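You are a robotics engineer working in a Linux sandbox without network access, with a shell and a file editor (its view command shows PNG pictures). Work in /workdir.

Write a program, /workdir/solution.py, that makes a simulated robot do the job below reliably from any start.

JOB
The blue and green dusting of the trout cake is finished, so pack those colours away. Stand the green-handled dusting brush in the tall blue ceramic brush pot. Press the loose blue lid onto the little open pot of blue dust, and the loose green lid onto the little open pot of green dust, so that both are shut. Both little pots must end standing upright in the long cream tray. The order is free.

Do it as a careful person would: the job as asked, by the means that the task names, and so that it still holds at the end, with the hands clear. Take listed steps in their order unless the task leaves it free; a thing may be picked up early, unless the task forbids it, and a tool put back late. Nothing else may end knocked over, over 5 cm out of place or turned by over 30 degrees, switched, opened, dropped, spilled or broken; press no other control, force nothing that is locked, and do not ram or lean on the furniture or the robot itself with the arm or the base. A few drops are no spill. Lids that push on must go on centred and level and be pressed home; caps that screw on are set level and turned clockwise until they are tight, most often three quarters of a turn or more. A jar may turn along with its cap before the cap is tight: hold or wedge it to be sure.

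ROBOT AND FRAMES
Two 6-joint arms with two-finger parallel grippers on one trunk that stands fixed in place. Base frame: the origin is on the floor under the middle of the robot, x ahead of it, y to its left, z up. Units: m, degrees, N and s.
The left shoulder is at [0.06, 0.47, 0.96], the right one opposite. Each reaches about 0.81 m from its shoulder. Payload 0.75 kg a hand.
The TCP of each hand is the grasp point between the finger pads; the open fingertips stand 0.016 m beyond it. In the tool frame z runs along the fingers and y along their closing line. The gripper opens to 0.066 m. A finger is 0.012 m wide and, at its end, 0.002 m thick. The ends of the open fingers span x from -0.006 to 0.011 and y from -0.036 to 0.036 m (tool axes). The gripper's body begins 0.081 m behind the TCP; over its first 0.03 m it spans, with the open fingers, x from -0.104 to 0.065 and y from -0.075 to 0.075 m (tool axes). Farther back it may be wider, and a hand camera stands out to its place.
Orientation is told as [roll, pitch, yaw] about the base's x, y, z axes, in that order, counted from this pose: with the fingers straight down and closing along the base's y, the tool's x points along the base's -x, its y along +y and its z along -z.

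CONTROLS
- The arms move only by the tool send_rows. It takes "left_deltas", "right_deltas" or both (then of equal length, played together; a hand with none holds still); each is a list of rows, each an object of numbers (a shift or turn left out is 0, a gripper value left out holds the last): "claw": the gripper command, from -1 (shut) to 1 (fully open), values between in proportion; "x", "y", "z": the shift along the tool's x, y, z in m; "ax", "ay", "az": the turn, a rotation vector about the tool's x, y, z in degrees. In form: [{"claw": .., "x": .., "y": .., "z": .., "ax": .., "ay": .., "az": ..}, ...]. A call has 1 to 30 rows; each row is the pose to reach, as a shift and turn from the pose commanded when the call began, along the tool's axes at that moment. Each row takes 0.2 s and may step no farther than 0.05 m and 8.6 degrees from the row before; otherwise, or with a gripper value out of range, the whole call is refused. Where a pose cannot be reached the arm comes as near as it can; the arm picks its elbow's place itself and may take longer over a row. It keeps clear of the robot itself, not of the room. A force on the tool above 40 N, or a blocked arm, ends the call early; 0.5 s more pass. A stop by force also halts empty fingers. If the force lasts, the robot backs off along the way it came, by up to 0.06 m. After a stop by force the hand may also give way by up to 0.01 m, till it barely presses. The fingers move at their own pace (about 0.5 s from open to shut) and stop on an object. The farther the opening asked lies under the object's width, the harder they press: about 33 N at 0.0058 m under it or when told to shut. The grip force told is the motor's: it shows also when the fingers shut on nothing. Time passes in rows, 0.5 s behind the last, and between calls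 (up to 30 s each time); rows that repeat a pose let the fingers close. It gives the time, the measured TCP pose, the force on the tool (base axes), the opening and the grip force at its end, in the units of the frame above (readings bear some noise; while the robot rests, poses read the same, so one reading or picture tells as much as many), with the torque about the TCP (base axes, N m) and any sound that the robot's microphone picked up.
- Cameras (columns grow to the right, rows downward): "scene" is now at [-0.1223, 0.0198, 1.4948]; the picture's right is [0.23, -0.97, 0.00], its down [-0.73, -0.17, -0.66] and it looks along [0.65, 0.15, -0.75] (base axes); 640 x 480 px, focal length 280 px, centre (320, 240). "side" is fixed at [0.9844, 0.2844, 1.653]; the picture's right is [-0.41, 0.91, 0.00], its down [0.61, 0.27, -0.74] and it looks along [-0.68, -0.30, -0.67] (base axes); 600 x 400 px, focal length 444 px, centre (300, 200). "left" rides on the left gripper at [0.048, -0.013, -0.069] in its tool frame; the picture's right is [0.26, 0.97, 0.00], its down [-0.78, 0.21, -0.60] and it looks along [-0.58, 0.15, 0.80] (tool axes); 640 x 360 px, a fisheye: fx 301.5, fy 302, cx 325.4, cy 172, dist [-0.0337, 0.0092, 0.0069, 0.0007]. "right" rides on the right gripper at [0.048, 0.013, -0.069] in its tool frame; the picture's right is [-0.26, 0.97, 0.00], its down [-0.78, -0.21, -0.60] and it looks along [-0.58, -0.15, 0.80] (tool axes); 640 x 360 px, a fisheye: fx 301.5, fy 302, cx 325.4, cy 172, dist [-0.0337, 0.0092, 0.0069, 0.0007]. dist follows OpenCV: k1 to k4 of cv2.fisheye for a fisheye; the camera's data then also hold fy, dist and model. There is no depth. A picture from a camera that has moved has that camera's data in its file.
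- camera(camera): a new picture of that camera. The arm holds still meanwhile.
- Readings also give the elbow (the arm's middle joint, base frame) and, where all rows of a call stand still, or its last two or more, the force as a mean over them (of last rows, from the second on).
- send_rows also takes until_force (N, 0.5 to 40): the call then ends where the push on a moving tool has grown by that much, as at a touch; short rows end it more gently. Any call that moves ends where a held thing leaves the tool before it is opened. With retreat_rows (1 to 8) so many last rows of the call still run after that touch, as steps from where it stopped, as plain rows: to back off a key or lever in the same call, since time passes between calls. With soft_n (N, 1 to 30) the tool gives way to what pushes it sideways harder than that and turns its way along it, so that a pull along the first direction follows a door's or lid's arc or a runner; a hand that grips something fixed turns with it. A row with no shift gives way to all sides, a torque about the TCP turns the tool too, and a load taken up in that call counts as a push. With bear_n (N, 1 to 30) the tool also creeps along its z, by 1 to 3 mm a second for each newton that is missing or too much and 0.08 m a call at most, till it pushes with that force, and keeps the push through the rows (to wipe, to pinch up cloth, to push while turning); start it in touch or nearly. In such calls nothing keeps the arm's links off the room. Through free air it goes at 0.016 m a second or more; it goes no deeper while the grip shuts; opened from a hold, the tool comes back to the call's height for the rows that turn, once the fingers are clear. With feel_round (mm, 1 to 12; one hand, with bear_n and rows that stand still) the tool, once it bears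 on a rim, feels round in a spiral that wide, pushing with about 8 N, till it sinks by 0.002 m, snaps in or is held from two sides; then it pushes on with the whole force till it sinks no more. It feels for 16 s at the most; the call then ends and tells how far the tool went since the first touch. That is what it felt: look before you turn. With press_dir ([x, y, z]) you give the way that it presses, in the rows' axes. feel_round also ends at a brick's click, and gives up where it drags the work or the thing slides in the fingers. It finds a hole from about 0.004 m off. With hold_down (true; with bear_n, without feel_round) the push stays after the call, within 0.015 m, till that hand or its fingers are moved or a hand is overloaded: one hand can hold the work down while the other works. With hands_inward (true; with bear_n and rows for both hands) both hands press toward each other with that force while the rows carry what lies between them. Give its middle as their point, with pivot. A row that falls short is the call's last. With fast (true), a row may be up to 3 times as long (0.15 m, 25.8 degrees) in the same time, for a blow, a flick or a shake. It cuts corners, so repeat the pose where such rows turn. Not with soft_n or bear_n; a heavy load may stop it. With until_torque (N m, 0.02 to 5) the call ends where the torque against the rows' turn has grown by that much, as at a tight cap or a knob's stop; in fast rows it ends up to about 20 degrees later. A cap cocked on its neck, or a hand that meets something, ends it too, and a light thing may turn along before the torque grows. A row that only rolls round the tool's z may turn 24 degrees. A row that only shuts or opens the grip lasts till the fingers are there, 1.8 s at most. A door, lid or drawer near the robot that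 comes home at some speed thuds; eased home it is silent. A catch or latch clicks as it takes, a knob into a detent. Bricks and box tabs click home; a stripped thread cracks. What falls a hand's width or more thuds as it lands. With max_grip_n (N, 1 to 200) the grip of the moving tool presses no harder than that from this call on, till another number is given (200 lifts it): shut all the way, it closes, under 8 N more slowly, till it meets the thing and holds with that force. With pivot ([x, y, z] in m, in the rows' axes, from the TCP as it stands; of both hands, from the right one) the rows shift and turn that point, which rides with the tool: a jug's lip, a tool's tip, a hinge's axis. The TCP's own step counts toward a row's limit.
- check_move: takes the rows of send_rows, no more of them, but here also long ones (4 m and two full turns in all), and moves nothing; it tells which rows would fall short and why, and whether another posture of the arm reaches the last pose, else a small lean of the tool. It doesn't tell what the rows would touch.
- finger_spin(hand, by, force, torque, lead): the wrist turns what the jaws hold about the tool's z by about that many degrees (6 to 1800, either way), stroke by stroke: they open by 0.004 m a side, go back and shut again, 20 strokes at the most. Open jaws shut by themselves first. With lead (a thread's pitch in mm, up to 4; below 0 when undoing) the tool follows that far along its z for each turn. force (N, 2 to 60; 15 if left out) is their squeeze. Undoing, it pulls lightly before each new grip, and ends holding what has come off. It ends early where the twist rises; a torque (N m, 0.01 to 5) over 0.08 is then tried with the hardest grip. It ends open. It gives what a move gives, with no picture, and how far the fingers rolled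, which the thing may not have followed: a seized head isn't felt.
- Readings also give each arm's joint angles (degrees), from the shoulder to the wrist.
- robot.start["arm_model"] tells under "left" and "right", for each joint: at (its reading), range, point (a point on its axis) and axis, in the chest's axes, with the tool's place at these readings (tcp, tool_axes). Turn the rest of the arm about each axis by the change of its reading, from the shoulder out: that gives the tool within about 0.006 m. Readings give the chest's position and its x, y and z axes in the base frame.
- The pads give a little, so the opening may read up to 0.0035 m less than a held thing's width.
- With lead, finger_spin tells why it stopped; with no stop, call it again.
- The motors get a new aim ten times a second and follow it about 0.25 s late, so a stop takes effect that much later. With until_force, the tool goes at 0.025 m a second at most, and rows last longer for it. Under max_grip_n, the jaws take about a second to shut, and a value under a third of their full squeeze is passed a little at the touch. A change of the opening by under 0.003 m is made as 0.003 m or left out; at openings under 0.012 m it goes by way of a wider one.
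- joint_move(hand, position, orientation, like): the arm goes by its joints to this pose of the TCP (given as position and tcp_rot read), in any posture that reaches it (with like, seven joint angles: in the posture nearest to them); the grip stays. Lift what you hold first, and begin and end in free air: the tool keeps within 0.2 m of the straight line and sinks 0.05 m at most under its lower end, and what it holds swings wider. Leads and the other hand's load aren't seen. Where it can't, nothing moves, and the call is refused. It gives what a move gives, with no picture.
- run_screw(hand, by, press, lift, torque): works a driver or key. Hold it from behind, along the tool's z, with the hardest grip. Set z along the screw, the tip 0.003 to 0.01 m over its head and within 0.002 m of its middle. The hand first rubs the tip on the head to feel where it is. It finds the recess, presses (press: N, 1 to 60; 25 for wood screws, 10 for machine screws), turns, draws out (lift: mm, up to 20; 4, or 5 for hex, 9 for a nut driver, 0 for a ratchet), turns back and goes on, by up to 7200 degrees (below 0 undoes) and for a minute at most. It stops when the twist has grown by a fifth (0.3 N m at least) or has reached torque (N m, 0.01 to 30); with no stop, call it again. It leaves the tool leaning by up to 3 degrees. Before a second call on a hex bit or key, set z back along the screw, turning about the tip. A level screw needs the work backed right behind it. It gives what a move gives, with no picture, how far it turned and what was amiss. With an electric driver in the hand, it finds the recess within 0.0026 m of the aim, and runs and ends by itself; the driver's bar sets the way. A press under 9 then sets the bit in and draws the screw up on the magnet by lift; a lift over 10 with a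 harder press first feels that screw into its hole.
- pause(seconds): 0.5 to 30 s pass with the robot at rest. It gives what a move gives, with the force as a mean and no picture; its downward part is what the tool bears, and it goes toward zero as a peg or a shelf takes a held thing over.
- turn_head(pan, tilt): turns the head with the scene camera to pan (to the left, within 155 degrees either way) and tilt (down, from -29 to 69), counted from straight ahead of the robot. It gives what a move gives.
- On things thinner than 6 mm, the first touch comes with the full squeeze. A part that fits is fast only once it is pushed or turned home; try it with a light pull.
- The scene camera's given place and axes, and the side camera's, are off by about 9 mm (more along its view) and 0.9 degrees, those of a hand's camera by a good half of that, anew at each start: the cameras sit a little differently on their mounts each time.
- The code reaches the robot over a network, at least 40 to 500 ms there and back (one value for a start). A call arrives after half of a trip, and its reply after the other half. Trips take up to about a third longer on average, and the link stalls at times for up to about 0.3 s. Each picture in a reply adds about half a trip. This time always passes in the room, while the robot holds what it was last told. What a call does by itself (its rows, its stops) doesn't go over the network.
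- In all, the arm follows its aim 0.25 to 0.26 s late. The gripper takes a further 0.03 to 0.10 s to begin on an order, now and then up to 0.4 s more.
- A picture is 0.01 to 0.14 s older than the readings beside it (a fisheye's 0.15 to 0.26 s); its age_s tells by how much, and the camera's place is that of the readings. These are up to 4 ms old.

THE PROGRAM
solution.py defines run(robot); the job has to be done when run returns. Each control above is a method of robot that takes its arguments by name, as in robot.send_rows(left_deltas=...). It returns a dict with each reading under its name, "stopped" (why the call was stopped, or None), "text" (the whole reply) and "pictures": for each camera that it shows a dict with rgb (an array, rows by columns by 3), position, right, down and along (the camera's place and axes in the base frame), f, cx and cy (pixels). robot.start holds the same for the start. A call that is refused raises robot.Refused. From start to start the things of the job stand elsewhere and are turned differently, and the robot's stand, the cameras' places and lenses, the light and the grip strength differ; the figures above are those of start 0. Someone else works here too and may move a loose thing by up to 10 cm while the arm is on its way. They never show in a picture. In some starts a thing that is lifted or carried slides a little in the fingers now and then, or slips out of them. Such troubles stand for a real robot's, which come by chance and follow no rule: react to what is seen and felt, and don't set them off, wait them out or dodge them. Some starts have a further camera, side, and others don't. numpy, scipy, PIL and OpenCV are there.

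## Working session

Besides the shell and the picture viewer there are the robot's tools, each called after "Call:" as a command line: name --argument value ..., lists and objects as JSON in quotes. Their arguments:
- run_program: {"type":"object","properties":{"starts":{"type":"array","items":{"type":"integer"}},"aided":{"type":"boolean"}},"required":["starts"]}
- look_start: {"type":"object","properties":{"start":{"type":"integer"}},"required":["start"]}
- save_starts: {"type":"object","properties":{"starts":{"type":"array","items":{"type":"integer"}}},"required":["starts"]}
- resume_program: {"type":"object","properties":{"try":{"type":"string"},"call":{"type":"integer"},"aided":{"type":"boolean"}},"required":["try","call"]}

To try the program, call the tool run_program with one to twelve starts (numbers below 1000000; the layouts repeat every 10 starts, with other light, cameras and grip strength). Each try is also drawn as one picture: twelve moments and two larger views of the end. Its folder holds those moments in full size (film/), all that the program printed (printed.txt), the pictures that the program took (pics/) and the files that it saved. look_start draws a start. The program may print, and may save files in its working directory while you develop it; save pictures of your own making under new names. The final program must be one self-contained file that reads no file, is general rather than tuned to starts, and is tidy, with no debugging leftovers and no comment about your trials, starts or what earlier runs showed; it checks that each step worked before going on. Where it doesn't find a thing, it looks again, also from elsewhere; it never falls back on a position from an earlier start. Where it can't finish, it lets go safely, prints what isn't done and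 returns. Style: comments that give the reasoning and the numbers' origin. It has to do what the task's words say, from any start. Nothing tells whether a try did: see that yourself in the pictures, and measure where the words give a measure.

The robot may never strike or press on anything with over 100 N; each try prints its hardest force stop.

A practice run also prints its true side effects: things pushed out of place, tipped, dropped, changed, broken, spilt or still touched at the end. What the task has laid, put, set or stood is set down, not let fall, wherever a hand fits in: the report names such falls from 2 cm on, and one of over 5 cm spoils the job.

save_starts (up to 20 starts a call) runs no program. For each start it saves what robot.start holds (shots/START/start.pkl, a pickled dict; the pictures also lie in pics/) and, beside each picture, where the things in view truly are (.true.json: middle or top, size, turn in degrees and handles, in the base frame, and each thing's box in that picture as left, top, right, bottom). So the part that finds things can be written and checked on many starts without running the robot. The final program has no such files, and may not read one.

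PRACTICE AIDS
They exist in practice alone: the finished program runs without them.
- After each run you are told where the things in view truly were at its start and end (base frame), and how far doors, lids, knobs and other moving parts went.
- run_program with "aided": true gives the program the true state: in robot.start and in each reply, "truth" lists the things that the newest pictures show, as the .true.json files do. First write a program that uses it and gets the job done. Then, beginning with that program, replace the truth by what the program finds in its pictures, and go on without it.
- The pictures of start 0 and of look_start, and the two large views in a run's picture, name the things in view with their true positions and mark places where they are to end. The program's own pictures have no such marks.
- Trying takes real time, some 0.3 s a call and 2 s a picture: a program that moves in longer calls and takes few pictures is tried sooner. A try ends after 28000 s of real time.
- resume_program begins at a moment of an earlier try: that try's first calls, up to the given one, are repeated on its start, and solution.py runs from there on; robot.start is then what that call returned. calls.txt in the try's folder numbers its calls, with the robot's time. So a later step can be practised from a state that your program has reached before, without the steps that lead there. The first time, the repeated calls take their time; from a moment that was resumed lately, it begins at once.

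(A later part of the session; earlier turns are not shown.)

View /workdir/pics/m.png

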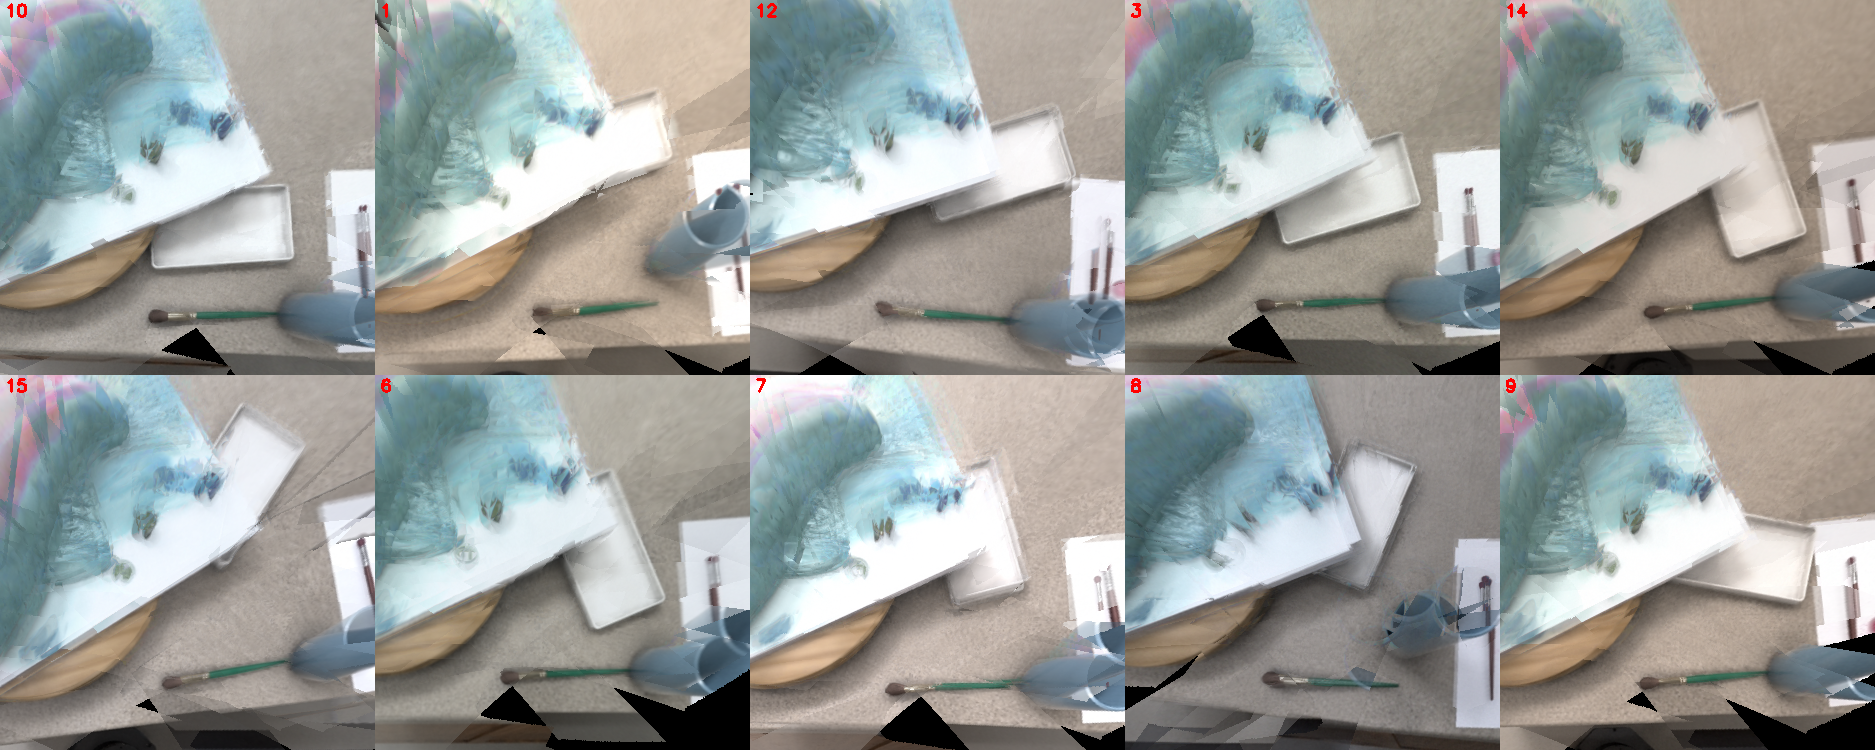

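View /workdir/pics/m0.png

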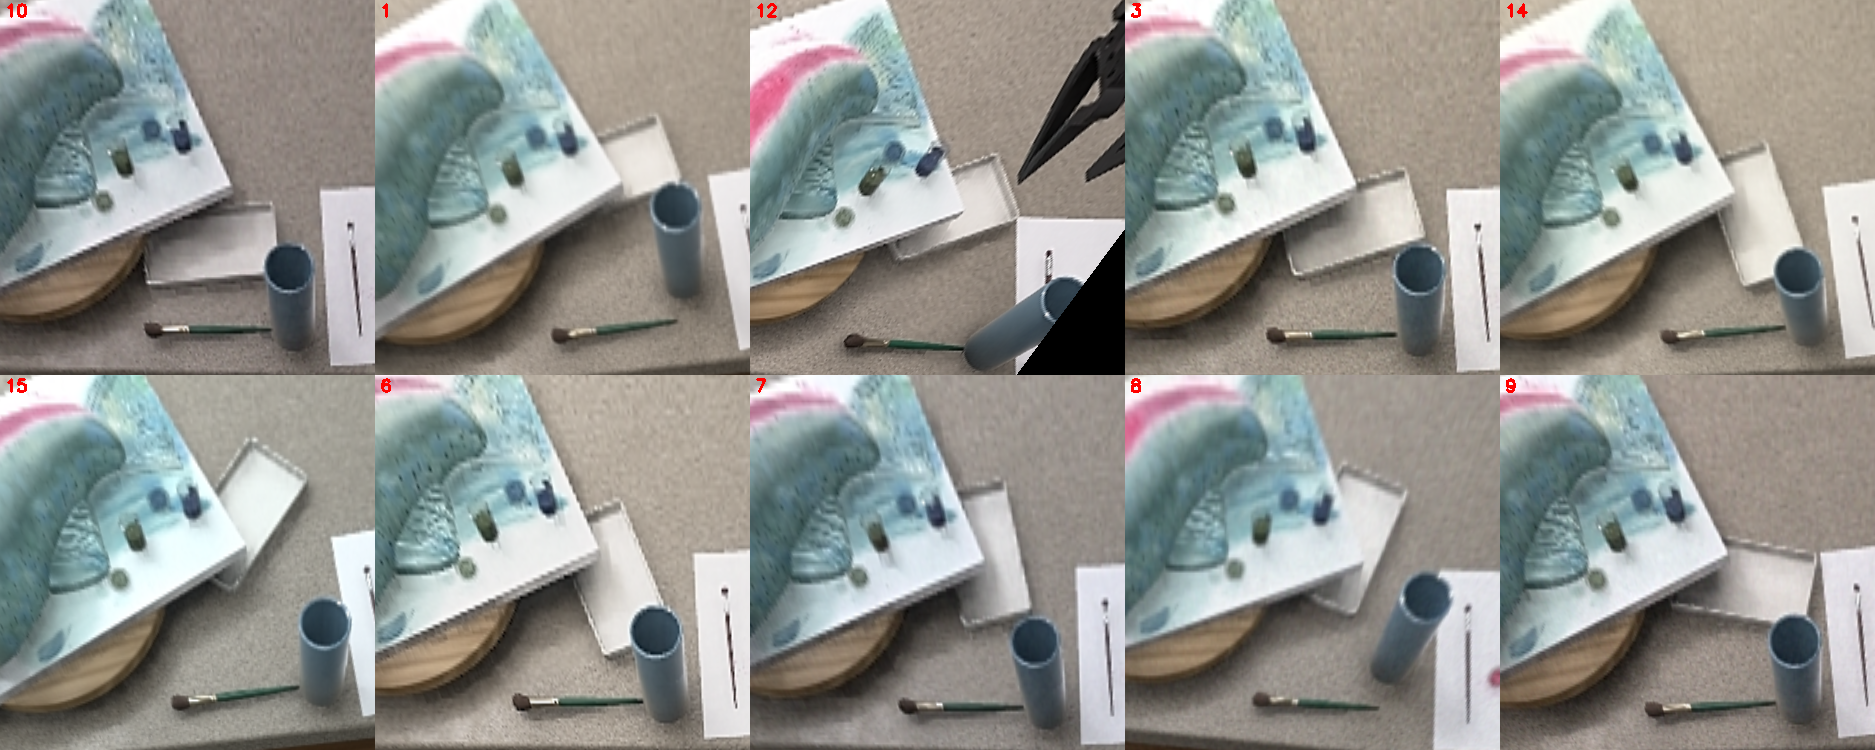

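```bash
cd /workdir && ls && cat mk && cat src/a_head.py src/b_arm.py
```

```text
__pycache__
ba.py
ba0.pkl
ba2.pkl
ba4.pkl
cam.py
dev.py
e1.py
e2.py
e3.py
e4.py
e5.py
e6.py
e7.py
e8.py
ex.py
fing.py
kin.py
lib0.py
mk
mont.py
mounts.pkl
off.py
pics
plot.py
runs
sc.py
shots
solution.py
src
start0
t1.py
t2.py
t3.py
t4.py
t5.py
tr.py
#!/bin/bash
# ./mk [exp.py] : dev build ; ./mk final : clean build
cd /workdir
if [ "$1" = final ]; then cat src/*.py > solution.py; else cat src/*.py $1 dev.py > solution.py; fi
python3 -m py_compile solution.py && wc -l solution.py
"""Pack away the blue and green cake dust: lids on, pots into the tray, brush into its pot."""
import copy

import cv2
import numpy as np
from scipy import ndimage
from scipy.optimize import least_squares
from scipy.spatial.transform import Rotation as Rot

UP = np.array([0.0, 0.0, 1.0])
TOP_GUESS = 0.90          # a kitchen worktop's height; the hand's camera measures it properly


class Trouble(Exception):
    """A step did not work out; the caller looks again and decides what to do."""


def unit(v):
    return v / (np.linalg.norm(v, axis=-1, keepdims=True) + 1e-12)


def heading(degrees):
    return np.array([np.cos(np.radians(degrees)), np.sin(np.radians(degrees)), 0.0])


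def bearing(v):
    return np.degrees(np.arctan2(v[1], v[0]))


def apart(a, b):
    """Distance as seen from above."""
    return np.linalg.norm((np.asarray(a) - b)[..., :2], axis=-1)


def at_height(p, z):
    return np.array([p[0], p[1], z])


def turn(axis, degrees):
    return Rot.from_rotvec(unit(np.asarray(axis, float)) * np.radians(degrees)).as_matrix()


def ring(n):
    """n level unit vectors, evenly round the compass."""
    return np.array([heading(a) for a in np.arange(n) * 360.0 / n])


def square_grid(centre, half, step):
    """Level grid of points round centre, indexed [x, y]."""
    t = np.arange(-round(half / step), round(half / step) + 1) * step
    return centre + np.stack(np.meshgrid(t, t, [0.0], indexing="ij"), -1)[:, :, 0]


def tamed(residuals):
    """Residuals (in sigmas) whose pull fades beyond about two sigmas, so outliers do no harm."""
    return residuals / np.sqrt(1 + residuals ** 2 / 4)


FINGERS_DOWN = np.diag([-1.0, 1.0, -1.0])


def hand_axes(yaw, lean):
    """Tool axes with a level closing line and the fingers leaning forward, towards yaw."""
    return turn(UP, yaw) @ turn([0, 1, 0], -lean) @ FINGERS_DOWN


# ---------------------------------------------------------------------------- pictures

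class View:
    """A picture with the place and the axes (columns: right, down, along) of its camera."""

    def __init__(self, picture):
        self.rgb = np.asarray(picture["rgb"])
        self.focal = np.array([picture["f"], picture.get("fy", picture["f"])])
        self.middle = np.array([picture["cx"], picture["cy"]])
        self.dist = np.r_[picture["dist"][::-1], 1.0] if picture.get("model") == "fisheye" else None
        self.place = np.array(picture["position"], float)
        self.axes = Rot.from_matrix(np.transpose([picture[k] for k in ("right", "down", "along")])).as_matrix()
        self.clear = np.ones(self.rgb.shape[:2], np.float32)  # 0 where the hand hides the room
        self.joints = self.opening = None
        # Logarithms make contrasts and colour differences independent of the exposure.
        self.log = np.log(cv2.GaussianBlur(self.rgb.astype(np.float32), (0, 0), 0.7) + 8)

    def project(self, points):
        x = (np.asarray(points) - self.place) @ self.axes
        if self.dist is None:
            return self.middle + self.focal * x[..., :2] / np.maximum(x[..., 2:], 1e-6)
        r = np.linalg.norm(x[..., :2], axis=-1, keepdims=True) + 1e-12
        angle = np.arctan2(r, x[..., 2:])
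        return self.middle + self.focal * x[..., :2] / r * angle * np.polyval(self.dist, angle ** 2)

    def own_rays(self, pixels):
        """Unit rays through pixels, in the camera's axes."""
        x = (np.asarray(pixels, float) - self.middle) / self.focal
        r = np.linalg.norm(x, axis=-1, keepdims=True) + 1e-12
        angle = np.arctan(r)
        if self.dist is not None:
            for _ in range(8):
                angle = r / np.polyval(self.dist, angle ** 2)
        return np.concatenate([x / r * np.sin(angle), np.cos(angle)], -1)

    def rays(self, pixels):
        return self.own_rays(pixels) @ self.axes.T

    def on_level(self, pixels, z):
        d = self.rays(pixels)
        return self.place + d * (z - self.place[2]) / np.minimum(d[..., 2:], -1e-3)

    def sees(self, points):
        return sample(self.clear, self.project(points), cv2.BORDER_CONSTANT) > 0.99


def sample(image, pixels, border=cv2.BORDER_REPLICATE):
    """Bilinear values of an image at an array of (column, row)."""
    flat = np.clip(pixels, -9, 9999).reshape(-1, 2).astype(np.float32)
    padded = np.pad(flat, ((0, -len(flat) % 256), (0, 0))).reshape(-1, 256, 2)  # remap wants a 2-D map
    values = cv2.remap(image, padded, None, cv2.INTER_LINEAR, borderMode=border)
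    return values.reshape((-1,) + image.shape[2:])[:len(flat)].reshape(np.shape(pixels)[:-1] + image.shape[2:])


def rising_edges(image, pixels, normals, reach):
    """Where, within reach px along each normal, the image rises most; and by how much in 2 px."""
    t = np.arange(-reach - 1, reach + 1.01, 0.25)
    profile = sample(image, pixels[:, None] + normals[:, None] * t[:, None])
    rise, t = profile[:, 8:] - profile[:, :-8], t[4:-4]
    most = rise.max(1, keepdims=True)
    weight = np.clip(rise - most / 2, 0, None) * (abs(t - t[rise.argmax(1), None]) < 2)
    return pixels + normals * (weight @ t / (weight.sum(1) + 1e-9))[:, None], most[:, 0]


# ---------------------------------------------------------------------------- the arm

MOVING = [0, 1, 3, 4, 5, 6]             # the third of the seven joints that are read is locked
SHOULDER, ELBOW = 1, 2
OPEN = 0.066
TIP = np.array([0.0065, 0.0, 0.0163])   # from the TCP to the fingers' corner that is lowest when they lean
WRIST_TO_TIP = 0.216
# A nearly straight arm turns joint friction into a force reading close to the 40 N stop.
LEAST_ELBOW = np.radians(40)
STIFFNESS = np.array([200, 265, 420, 60, 75, 60])  # N m a radian, from how far each motor yields


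class Arm:
    """Drives the fingertips to true poses, in spite of joint offsets, sag and friction."""

    def __init__(self, robot, side):
        self.robot, self.side = robot, side
        model = robot.start["arm_model"][side]
        chest = np.array(robot.start["chest position"])
        self.home = np.radians(model["at"])[MOVING]
        self.limits = np.radians(model["range"])[MOVING] + np.radians([3, -3])
        self.limits[ELBOW, 0] = LEAST_ELBOW
        self.pivots = np.array(model["point"])[MOVING] + chest
        self.hinges = unit(np.array(model["axis"])[MOVING])
        self.home_tcp = np.array(model["tcp"]) + chest
        self.home_axes = Rot.from_matrix(np.transpose(model["tool_axes"])).as_matrix()
        self.shoulder = self.pivots[SHOULDER]
        self.offsets = np.zeros(6)      # true joint angles minus the read ones
        self.mount = np.zeros(6)        # the camera's shift (mm) and turn (degrees) on its mount
        self.flange = np.zeros(6)       # the same for the whole hand on the wrist
        self.learnt = np.zeros((2, 6))  # corrections to lead(), for falling and rising angles
        self.ways = np.ones(6, int)     # 1 where a joint's angle last rose, 0 where it fell
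        self.read(robot.start)
        self.aim = self.joints.copy()
        self.aim_known = False

    # Kinematics

    def chain(self, joints):
        """TCP, tool axes and the TCP's Jacobian at these joint angles."""
        axes, shift, pivots, hinges = np.eye(3), np.zeros(3), [], []
        turns = Rot.from_rotvec(self.hinges * (joints - self.home)[:, None]).as_matrix()
        for pivot, hinge, rotation in zip(self.pivots, self.hinges, turns):
            pivots.append(axes @ pivot + shift)
            hinges.append(axes @ hinge)
            shift = shift + axes @ (pivot - rotation @ pivot)
            axes = axes @ rotation
        tcp = axes @ self.home_tcp + shift
        return tcp, axes @ self.home_axes, np.c_[np.cross(hinges, tcp - np.array(pivots)), hinges].T

    def true_pose(self, joints):
        """The same for the fingertips, where they truly are at these readings."""
        tcp, axes, jacobian = self.chain(joints + self.offsets)
        jacobian[:3] += np.cross(jacobian[3:].T, axes @ TIP).T
        askew = Rot.from_rotvec(self.flange[3:], degrees=True).as_matrix()
        return tcp + axes @ (TIP + self.flange[:3] / 1000), axes @ askew, jacobian

    def solve(self, tip, axes, near=None):
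        """Readings that put the fingertips at this pose, or None if it is out of reach."""
        if np.linalg.norm(tip - axes[:, 2] * WRIST_TO_TIP - self.shoulder) > 0.6:  # both links: 0.606 m
            return None
        if near is None:
            # Elbow up and wrist bent down, facing the goal.
            swing = np.radians(self.towards(tip) - self.towards(self.home_tcp)) * self.hinges[0, 2]
            near = np.r_[self.home[0] + swing, np.radians([15, 80, 0, 70, 0])]
        joints = near.copy()
        for _ in range(40):
            at, at_axes, jacobian = self.true_pose(joints)
            miss = np.r_[tip - at, Rot.from_matrix(axes @ at_axes.T).as_rotvec()]
            if abs(miss).max() < 1e-5:
                inside = np.all((joints > self.limits[:, 0]) & (joints < self.limits[:, 1]))
                return joints if inside and joints[4] > np.radians(12) else None  # straight wrist: singular
            step = np.linalg.solve(jacobian.T @ jacobian + 1e-6 * np.eye(6), jacobian.T @ miss)
            joints += step * min(1.0, 0.5 / abs(step).max())
        return None

    def towards(self, point):
        return bearing(point - self.shoulder)

    # Readings

    def read(self, reply):
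        """Blend the joint angles (told to 0.1 degrees) with the pose (told to 0.1 mm)."""
        told = {key[len(self.side) + 1:]: value for key, value in reply.items() if key.startswith(self.side + "_")}
        joints = np.radians(told["joint angles"])[MOVING]
        tcp, axes, jacobian = self.chain(joints)
        read_axes = Rot.from_euler("xyz", told["tcp_rot"], degrees=True).as_matrix() @ FINGERS_DOWN
        miss = np.r_[told["position"] - tcp, Rot.from_matrix(read_axes @ axes.T).as_rotvec()]
        weight = np.repeat([np.radians(0.1) / 0.0003, 1.0], 3)
        self.joints = joints + np.linalg.lstsq(np.r_[jacobian * weight[:, None], np.eye(6)],
                                               np.r_[miss * weight, np.zeros(6)], rcond=None)[0]
        self.opening = told["gripper_width"]
        self.force = np.array(told.get("mean force", told["force"]))
        self.reply = reply

    @property
    def tip(self):
        return self.true_pose(self.joints)[0]

    @property
    def axes(self):
        return self.true_pose(self.joints)[1]

    # Moving

    def lead(self, joints, ways):
        """How far each motor's aim must lie from an angle for the joint to slide just up to it.

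        The degrees are aim minus reading at rest, for either way of turning. The shoulder's
        grow with the lever (m) of the hand's weight, which acts 0.13 m behind the TCP.
        """
        tcp, axes, _ = self.chain(joints)
        lever = apart(tcp - 0.13 * axes[:, 2], self.shoulder)
        table = np.radians([[-0.12, -0.05 - 5.1 * lever, -0.93, -0.2, -0.35, -0.2],
                            [0.17, 0.25 - 0.9 * lever, 0.05, 0.2, 0.25, 0.2]])
        return (table + self.learnt)[ways, np.arange(6)]

    def send(self, aims, **options):
        """Play motor aims as rows, split where a step would pass a row's 0.05 m or 8.6 degrees."""
        steps = []
        for aim in aims:
            last = steps[-1] if steps else self.aim
            (a, a_axes, _), (b, b_axes, _) = self.chain(last), self.chain(aim)
            angle = np.degrees(Rot.from_matrix(a_axes.T @ b_axes).magnitude())
            steps += list(np.linspace(last, aim, int(max(np.linalg.norm(b - a) / 0.04, angle / 7.5)) + 2)[1:])
        for first in range(0, len(steps), 30):
            tcp, axes, _ = self.chain(self.aim)
            rows = []
            for aim in steps[first:first + 30]:
                to, to_axes, _ = self.chain(aim)
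                delta = np.r_[(to - tcp) @ axes, Rot.from_matrix(axes.T @ to_axes).as_rotvec(degrees=True)]
                rows.append(dict(zip(("x", "y", "z", "ax", "ay", "az"), delta.tolist())))
            self.read(self.robot.send_rows(**{self.side + "_deltas": rows}, **options))
            self.aim = aim
            if self.reply["stopped"]:
                self.lose_aim()
                raise Trouble(f"the {self.side} arm was stopped: {self.reply['stopped']}")

    def lose_aim(self):
        """The robot has changed its aim by itself; guess it until it can be set again."""
        self.aim, self.aim_known = self.joints.copy(), False

    def set_aim(self):
        """Rows are relative to an aim that is never told; joint_move sets it outright (free air only)."""
        aim = self.joints + (self.lead(self.joints, 0) + self.lead(self.joints, 1)) / 2
        tcp, axes, _ = self.chain(aim)
        angles = Rot.from_matrix(axes @ FINGERS_DOWN).as_euler("xyz", degrees=True)
        try:
            self.read(self.robot.joint_move(hand=self.side, position=tcp.tolist(), orientation=angles.tolist(),
                                            like=np.insert(np.degrees(aim), 2, 0.0).tolist()))
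        except self.robot.Refused:
            return
        self.aim, self.aim_known = aim, not self.reply["stopped"]

    def follow(self, path, learn):
        """Run through joint angles, each motor leading in the way that its joint has to turn."""
        aims, anchor, aim, start = [], self.joints.copy(), self.aim, self.joints
        for joints in path:
            moves = abs(joints - anchor) > np.radians(0.03)
            self.ways = np.where(moves, joints > anchor, self.ways)
            anchor = np.where(moves, joints, anchor)
            aim = np.where(moves, joints + self.lead(joints, self.ways), aim)
            aims.append(aim)
        self.send(aims)
        # Joints stick and slip by some tenths of a degree, so only part of each miss is learnt.
        turned = abs(anchor - start) > np.radians(0.1)
        miss = np.clip(anchor - self.joints, -0.015, 0.015)
        self.learnt[self.ways, np.arange(6)] += 0.35 * miss * turned * (learn and self.aim_known)
        self.learnt = np.clip(self.learnt, -0.018, 0.018)

    def line(self, tip, axes, step, start=None):
        """Joint angles along the straight way to a pose, slowing towards its end; None if out of reach."""
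        joints = self.joints if start is None else start
        at, at_axes, _ = self.true_pose(joints)
        swing = Rot.from_matrix(axes @ at_axes.T).as_rotvec()
        count = int(max(np.linalg.norm(tip - at) / step, np.linalg.norm(swing) / np.radians(6))) + 1
        path = []
        for share in np.r_[np.arange(1, count), count - 0.4, count - 0.1, count] / count:
            joints = self.solve(at + (tip - at) * share, Rot.from_rotvec(swing * share).as_matrix() @ at_axes, joints)
            if joints is None:
                return None
            path.append(joints)
        return path

    def move(self, tip, axes, step=0.02, learn=True):
        """Go to a pose: in a straight line, or by the joints where the line leaves the arm's reach."""
        path = self.line(tip, axes, step)
        if path is None:
            goal = self.solve(tip, axes)
            if goal is None:
                raise Trouble(f"{np.round(tip, 3)} is out of the {self.side} arm's reach")
            count = int(max(np.linalg.norm(tip - self.tip) / step, abs(goal - self.joints).max() / np.radians(6)))
            path = np.linspace(self.joints, goal, count + 3)[1:]
        self.follow(path, learn)

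    def hover(self, tip, axes, height, step=0.02):
        """Wait over a pose, tilted by 3 degrees, ready to descend to it.

        Small corrections stick and slip by millimetres. From here every joint has some way
        to slide, and one steady descent ends within half a millimetre.
        """
        tilt = turn(np.cross(axes[:, 1], UP) - axes[:, 1], 3.2)
        self.move(tip + UP * height, tilt @ axes, step)

    def descend(self, tip, axes, beyond=0.0):
        """The arm is soft (about 1 N a mm), so an aim some mm beyond a surface makes a light touch."""
        self.move(tip - UP * beyond, axes, 0.005, learn=not beyond)

    def push(self, joints, newtons):
        """Push straight down from these joint angles: each motor takes just its share of the load."""
        slack = (self.lead(joints, 0) + self.lead(joints, 1)) / 2
        slack[SHOULDER] = self.lead(joints, 1)[SHOULDER]
        aim = joints + slack - self.true_pose(joints)[2][2] * newtons / STIFFNESS
        self.send(list(np.linspace(self.aim, aim, 6)[1:]) + [aim] * 2)

    def grip(self, opening, force=200):
        row = {"claw": float(np.clip(2 * opening / OPEN - 1, -1, 1))}
        self.read(self.robot.send_rows(**{self.side + "_deltas": [row] * 3}, max_grip_n=force))

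    # The hand's camera

    def camera_on_tool(self, mount):
        """The camera's axes and place in the tool frame: as the data sheet has them, plus mount."""
        s = 1 if self.side == "left" else -1
        told = [[0.256 * s, 0.9667, 0.0], [-0.7757, 0.2054 * s, -0.5967], [-0.5769, 0.1527 * s, 0.8024]]
        axes = Rot.from_rotvec(mount[3:], degrees=True) * Rot.from_matrix(np.transpose(told))
        return axes.as_matrix(), np.array([0.0474, -0.01285 * s, -0.0688]) + mount[:3] / 1000

    def locate(self, view):
        """Give a picture the camera's pose at the joint readings that go with it."""
        tip, axes, _ = self.true_pose(view.joints)
        camera_axes, place = self.camera_on_tool(self.mount)
        view.axes, view.place = axes @ camera_axes, tip + axes @ (place - TIP)
        return view

    def carried(self, view):
        """An earlier picture as if it were taken now, which is true of what the hand holds."""
        view = copy.copy(view)
        view.joints = self.joints
        return self.locate(view)

    def look(self):
        view = View(self.robot.camera(camera=self.side)["pictures"][self.side])
        view.joints, view.opening = self.joints, self.opening
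        mask_fingers(self, view)
        return self.locate(view)
```

```bash
cd /workdir && cat src/c_calib.py src/d_small.py
```

```text
# ---------------------------------------------------------------------------- calibration

# The three straight edges in a finger's outline, measured in the hand cameras' pictures: from, to
# (mm in the tool frame, y counted from half the opening), samples, and the side where the room is.
FINGER_EDGES = [((-2.36, 0.0, 16.3), (-22.65, 5.64, -40.0), 24, 1),
                ((-2.36, 0.0, 16.3), (7.54, 0.0, 16.25), 6, -1),
                ((7.54, 1.93, 16.25), (13.78, 15.65, -15.0), 16, -1)]


def finger_outline(opening):
    """Points on both fingers' edges, points a little farther along, and the room's side."""
    points, ahead, sides = [], [], []
    for finger in (-1, 1):
        for start, end, count, side in FINGER_EDGES:
            start, end = ((np.array(p) / 1000 + [0, opening / 2, 0]) * [1, finger, 1] for p in (start, end))
            along = unit(end - start)
            points.append(np.linspace(start + along * 0.002, end - along * 0.002, count))
            ahead.append(points[-1] + along * 0.0005)
            sides.append(np.full(count, -side * finger))
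    return np.concatenate(points), np.concatenate(ahead), np.concatenate(sides)


def finger_pixels(arm, view, mount):
    """The fingers' outline in a picture, with normals that point into the room."""
    points, ahead, sides = finger_outline(view.opening)
    view.axes, view.place = arm.camera_on_tool(mount)
    pixels = view.project(points)
    return pixels, unit(view.project(ahead) - pixels)[:, ::-1] * [1, -1] * sides[:, None]


def mask_fingers(arm, view):
    """Mark the wedge that each finger hides, and the corners outside the lens's circle."""
    height, width = view.clear.shape
    for outline in finger_pixels(arm, view, arm.mount)[0].reshape(2, -1, 2):
        pad, end, back = np.split(outline, np.cumsum([edge[2] for edge in FINGER_EDGES[:2]]))
        side = -width if back[-1, 0] < end[0, 0] else 2 * width
        foot = pad[-1] + unit(pad[-1] - pad[0]) * height
        # The knuckle stands out by up to 25 px over the end of the finger's back.
        wedge = np.r_[[foot], pad[::-1], end, back, [back[-1] - [0, 25], [side, back[-1, 1] - 25], [side, foot[1]]]]
        cv2.fillPoly(view.clear, [np.round(wedge).astype(np.int32)], 0)
    rows, columns = np.ogrid[:height, :width]
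    view.clear[np.hypot(columns - view.middle[0], rows - view.middle[1]) > 318] = 0
    view.clear = cv2.erode(view.clear, np.ones((7, 7), np.uint8))


def calibrate_mount(arm, views):
    """Find how the camera sits on the hand from where it sees the fingers."""
    greys = [np.exp(view.log).mean(2) for view in views]
    span = np.arange(-15, 15.1, 1.25) / 1000  # the mount is off by some 5 mm, most along the view
    shifts = np.stack(np.meshgrid(span, span, span), -1).reshape(-1, 3)
    contrast = 0
    for view, grey in list(zip(views, greys))[:3]:
        _, normals = finger_pixels(arm, view, np.zeros(6))
        pixels = view.project(finger_outline(view.opening)[0] - shifts[:, None])
        grey = np.minimum(cv2.GaussianBlur(grey, (0, 0), 1.5), 110)  # all that is not black counts alike
        contrast += (sample(grey, pixels + 2 * normals) - sample(grey, pixels - 2 * normals)).sum(1)
    mount = np.r_[shifts[contrast.argmax()] * 1000, 0, 0, 0]

    def misses(mount, found):
        out = [mount / [5, 5, 5, 0.4, 0.4, 0.4]]
        for view, (edges, rise) in zip(views, found):
            pixels, normals = finger_pixels(arm, view, mount)
            out.append(tamed(((pixels - edges) * normals).sum(1)[rise > 25] / (reach / 5)))
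        return np.concatenate(out)

    for reach in (6, 3, 2):
        found = [rising_edges(grey, *finger_pixels(arm, view, mount), reach) for view, grey in zip(views, greys)]
        mount = least_squares(misses, mount, args=(found,), max_nfev=12).x
    arm.mount = mount
    for view in views:
        view.clear[:] = 1
        mask_fingers(arm, view)


def matched_rays(views):
    """Features that two pictures share: the pictures' numbers and the rays in each camera."""
    sift = cv2.SIFT_create(1500, contrastThreshold=0.012)
    features, pairs, rays = [], [], []
    for number, view in enumerate(views):
        keys, looks = sift.detectAndCompute(cv2.cvtColor(view.rgb, cv2.COLOR_RGB2GRAY), view.clear.astype(np.uint8))
        if len(keys) < 10:
            continue
        looks = np.sqrt(looks / looks.sum(1, keepdims=True))
        own = view.own_rays(np.array([key.pt for key in keys]) - 0.25)  # SIFT's upsampling adds 0.25 px
        for other, other_looks, other_rays in features:
            unlike = 1 - looks @ other_looks.T
            best, two = unlike.argmin(1), np.partition(unlike, 1, axis=1)
            sure = (two[:, 0] < 0.6 * two[:, 1]) & (unlike.argmin(0)[best] == np.arange(len(best)))
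            pairs += [(number, other)] * sure.sum()
            rays += list(zip(own[sure], other_rays[best[sure]]))
        features.append((number, looks, own))
    return np.array(pairs), np.array(rays)


def calibrate_joints(arm, views):
    """Find the joints' offsets, and return the worktop's height.

    With the right offsets the rays to a feature meet, and the worktop's speckles lie level.
    The waist's offset only turns the whole scene, so each arm keeps to what it has seen itself.
    """
    pairs, rays = matched_rays(views)
    if len(pairs) < 100:
        raise Trouble("the hand's pictures have too little in common to calibrate the arm")

    def crossings(x):
        """How far (px) the rays miss each other; the height where they meet, and its error per px."""
        arm.offsets, arm.flange = np.radians(np.r_[0, x[:5]]), x[5:11].copy()
        for view in views:
            arm.locate(view)
        places = np.array([view.place for view in views])[pairs]
        a, b = np.einsum("npij,npj->pni", np.array([view.axes for view in views])[pairs], rays)
        base, normal = places[:, 1] - places[:, 0], np.cross(a, b)
        across_a, across_b = np.cross(base, a), np.cross(base, b)
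        miss = (across_a * b).sum(1) / np.sqrt((across_a ** 2 + across_b ** 2).sum(1) + 1e-12)
        sine = np.linalg.norm(normal, axis=1) + 1e-9
        depth = (across_b * normal).sum(1) / sine ** 2
        focal = views[0].focal[0]
        return miss * focal, places[:, 0, 2] + depth * a[:, 2], abs(depth) / sine / focal

    def misses(x, sigma, on_top, spread):
        miss, height, _ = crossings(x)
        prior = x[:11] / np.r_[0.7, 0.7, [3] * 3, [0.6] * 3, [0.2] * 3]  # the wrist's joints are the loose ones
        # Matches share their pictures' errors, so each counts for less than a measurement of its own.
        return np.r_[0.4 * tamed(miss / sigma), 0.4 * tamed((height - x[11])[on_top] / spread), prior]

    x = np.zeros(12)
    for sigma in (10, 3, 1):
        x = least_squares(misses, x, args=(sigma, [], 1), max_nfev=10).x
    for band in (0.006, 0.003):
        miss, height, error = crossings(x)
        good = (abs(miss) < 1.5) & (error < 0.01) & (abs(height - TOP_GUESS) < 0.04)
        if good.sum() < 20:
            raise Trouble("the worktop was not found in the hand's pictures")
        x[11] = height[good][(abs(height[good] - height[good, None]) < 0.002).sum(1).argmax()]
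        on_top = good & (abs(height - x[11]) < band + error)
        x = least_squares(misses, x, args=(0.5, on_top, 0.5 * error[on_top]), x_scale="jac", max_nfev=12).x
    crossings(x)
    return x[11]


# ---------------------------------------------------------------------------- lids and little pots

BOARD_HEIGHT = 0.048                     # the cake board's top, on its turntable, over the worktop
LID_RADIUS, LID_HEIGHT = 0.017, 0.0052
DISC_RADIUS, DISC_HEIGHT = 0.0123, 0.0033  # the coloured disc in the clear lid
POT_RADIUS, POT_HEIGHT = 0.0145, 0.0285
DUST_HEIGHT = 0.011
BLUENESS = {"blue": 1, "green": -1}      # the green is an olive, so it lacks blue; board and cake do not


def tint(log, colour):
    return BLUENESS[colour] * (log[..., 2] - log[..., 1])


def best_half(scores):
    """Mean of the better half of the views' scores: glare or a finger spoils some views."""
    return np.sort(scores, axis=0)[len(scores) // 2:].mean(0)


def lid_scores(view, colour, centres):
    """How well (0 to 1) a level disc at each centre is set off from its rim, in shade and in tint."""
    spokes = ring(16)
    inner, outer = (sample(view.log, view.project(centres[..., None, :] + spokes * (DISC_RADIUS + d)))
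                    for d in (-0.0016, 0.0016))
    shade = np.clip((outer - inner).mean(-1) / 0.12, -1, 1).mean(-1)
    hue = np.clip(tint(inner - outer, colour) / 0.07, -1, 1).mean(-1)
    return np.minimum(shade, hue).clip(0) * view.sees(centres)


def pot_scores(view, colour, feet):
    """How much (0 to 1) dark dust of this colour stands out over each foot point."""
    dust = np.r_[ring(6) * 0.008, [[0, 0, 0]], ring(4) * 0.007 - UP * 0.007] + UP * DUST_HEIGHT
    inside = sample(view.log, view.project(feet[..., None, :] + dust))
    around = np.median(sample(view.log, view.project(feet[..., None, :] + ring(8) * 0.026 + UP * 0.008)), -2)
    dark = np.clip((around.mean(-1)[..., None] - inside.mean(-1) - 0.3) / 0.6, 0, 1).mean(-1)
    hue = np.clip(tint(inside, colour) / 0.3, -1, 1).mean(-1)
    return np.sqrt(dark * hue.clip(0)) * view.sees(feet + UP * DUST_HEIGHT)


def search(scores, views, colour, centre, half, step):
    """The best place in a level square, and its score."""
    grid = square_grid(centre, half, step).reshape(-1, 3)
    total = best_half([scores(view, colour, grid) for view in views])
    return grid[total.argmax()], total.max()


def arc(radius, height, first, last, count):
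    return np.c_[np.full(count, radius), np.full(count, height), np.linspace(first, last, count)]


def flanks(radius, low, high, count):
    return np.array([(radius, z, angle) for z in np.linspace(low, high, count) for angle in (-84, 84)])


# Edges where a round thing is darker than what lies outside it, measured in close-ups:
# rows of radius, height over its foot, and degrees round from the side that faces the camera.
LID_OUTLINE = np.r_[arc(DISC_RADIUS, DISC_HEIGHT, 0, 350, 36), arc(0.0166, 0.0016, -85, 85, 16),
                    arc(0.0166, 0.0045, 95, 265, 16)]
POT_OUTLINE = np.r_[flanks(0.0139, 0.004, 0.018, 10), arc(0.014, 0.0002, -55, 55, 14),
                    arc(0.0126, 0.0017, -45, 45, 12), arc(POT_RADIUS, 0.0285, 90, 270, 12)]


def outline_points(view, outline, foot, axes=np.eye(3), wider=0.0):
    angle = np.radians(bearing((view.place - foot) @ axes) + outline[:, 2])
    radius = outline[:, 0] + wider
    return foot + np.c_[radius * np.cos(angle), radius * np.sin(angle), outline[:, 1]] @ axes.T


def outline_pixels(view, outline, foot, axes=np.eye(3)):
    pixels = view.project(outline_points(view, outline, foot, axes))
    return pixels, unit(view.project(outline_points(view, outline, foot, axes, 0.0005)) - pixels)


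def fit_outline(views, outline, foot, leeway=0.005, height=0.0007, tilt=0.001):
    """Fit a round thing near foot to its edges. Returns foot, axis and the share of edges that agree.

    leeway is how far to search sideways; height (m) and tilt (radians) are the sigmas of those.
    """
    greys = [view.log.mean(2) for view in views]
    shifts = square_grid(np.zeros(3), leeway, 0.0007).reshape(-1, 1, 3)
    contrast = 0
    for view, grey in zip(views, greys):
        _, normals = outline_pixels(view, outline, foot)
        pixels = view.project(outline_points(view, outline, foot) + shifts)
        rise = sample(grey, pixels + 1.5 * normals) - sample(grey, pixels - 1.5 * normals)
        contrast += (np.arcsinh(rise / 0.05) * sample(view.clear, pixels, cv2.BORDER_CONSTANT)).sum(1)

    def pose(x):
        return foot + x[:3] / 1000, Rot.from_rotvec([x[3], x[4], 0]).as_matrix()

    def off_edge(x, found):
        return np.concatenate([((view.project(outline_points(view, outline, *pose(x))) - edges) * normals).sum(1)[good]
                               for view, (edges, normals, good) in zip(views, found)])

    def misses(x, found, sigma):
        # Neighbouring points share their errors, so each counts for a third.
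        return np.r_[tamed(off_edge(x, found) / sigma) / 3, x / [20, 20, height * 1000, tilt, tilt]]

    x = np.r_[shifts[contrast.argmax(), 0] * 1000, 0, 0]
    for reach in (2, 1.5):
        found, in_sight = [], 0
        for view, grey in zip(views, greys):
            pixels, normals = outline_pixels(view, outline, *pose(x))
            edges, rise = rising_edges(grey, pixels, normals, reach)
            seen = view.sees(outline_points(view, outline, *pose(x)))
            found.append((edges, normals, seen & (rise > 0.04)))
            in_sight += seen.sum()
        x = least_squares(misses, x, args=(found, reach / 2.5), x_scale=[1, 1, 1, 0.05, 0.05], max_nfev=15).x
    return pose(x)[0], pose(x)[1][:, 2], (abs(off_edge(x, found)) < 1).sum() / max(in_sight, 30)
```

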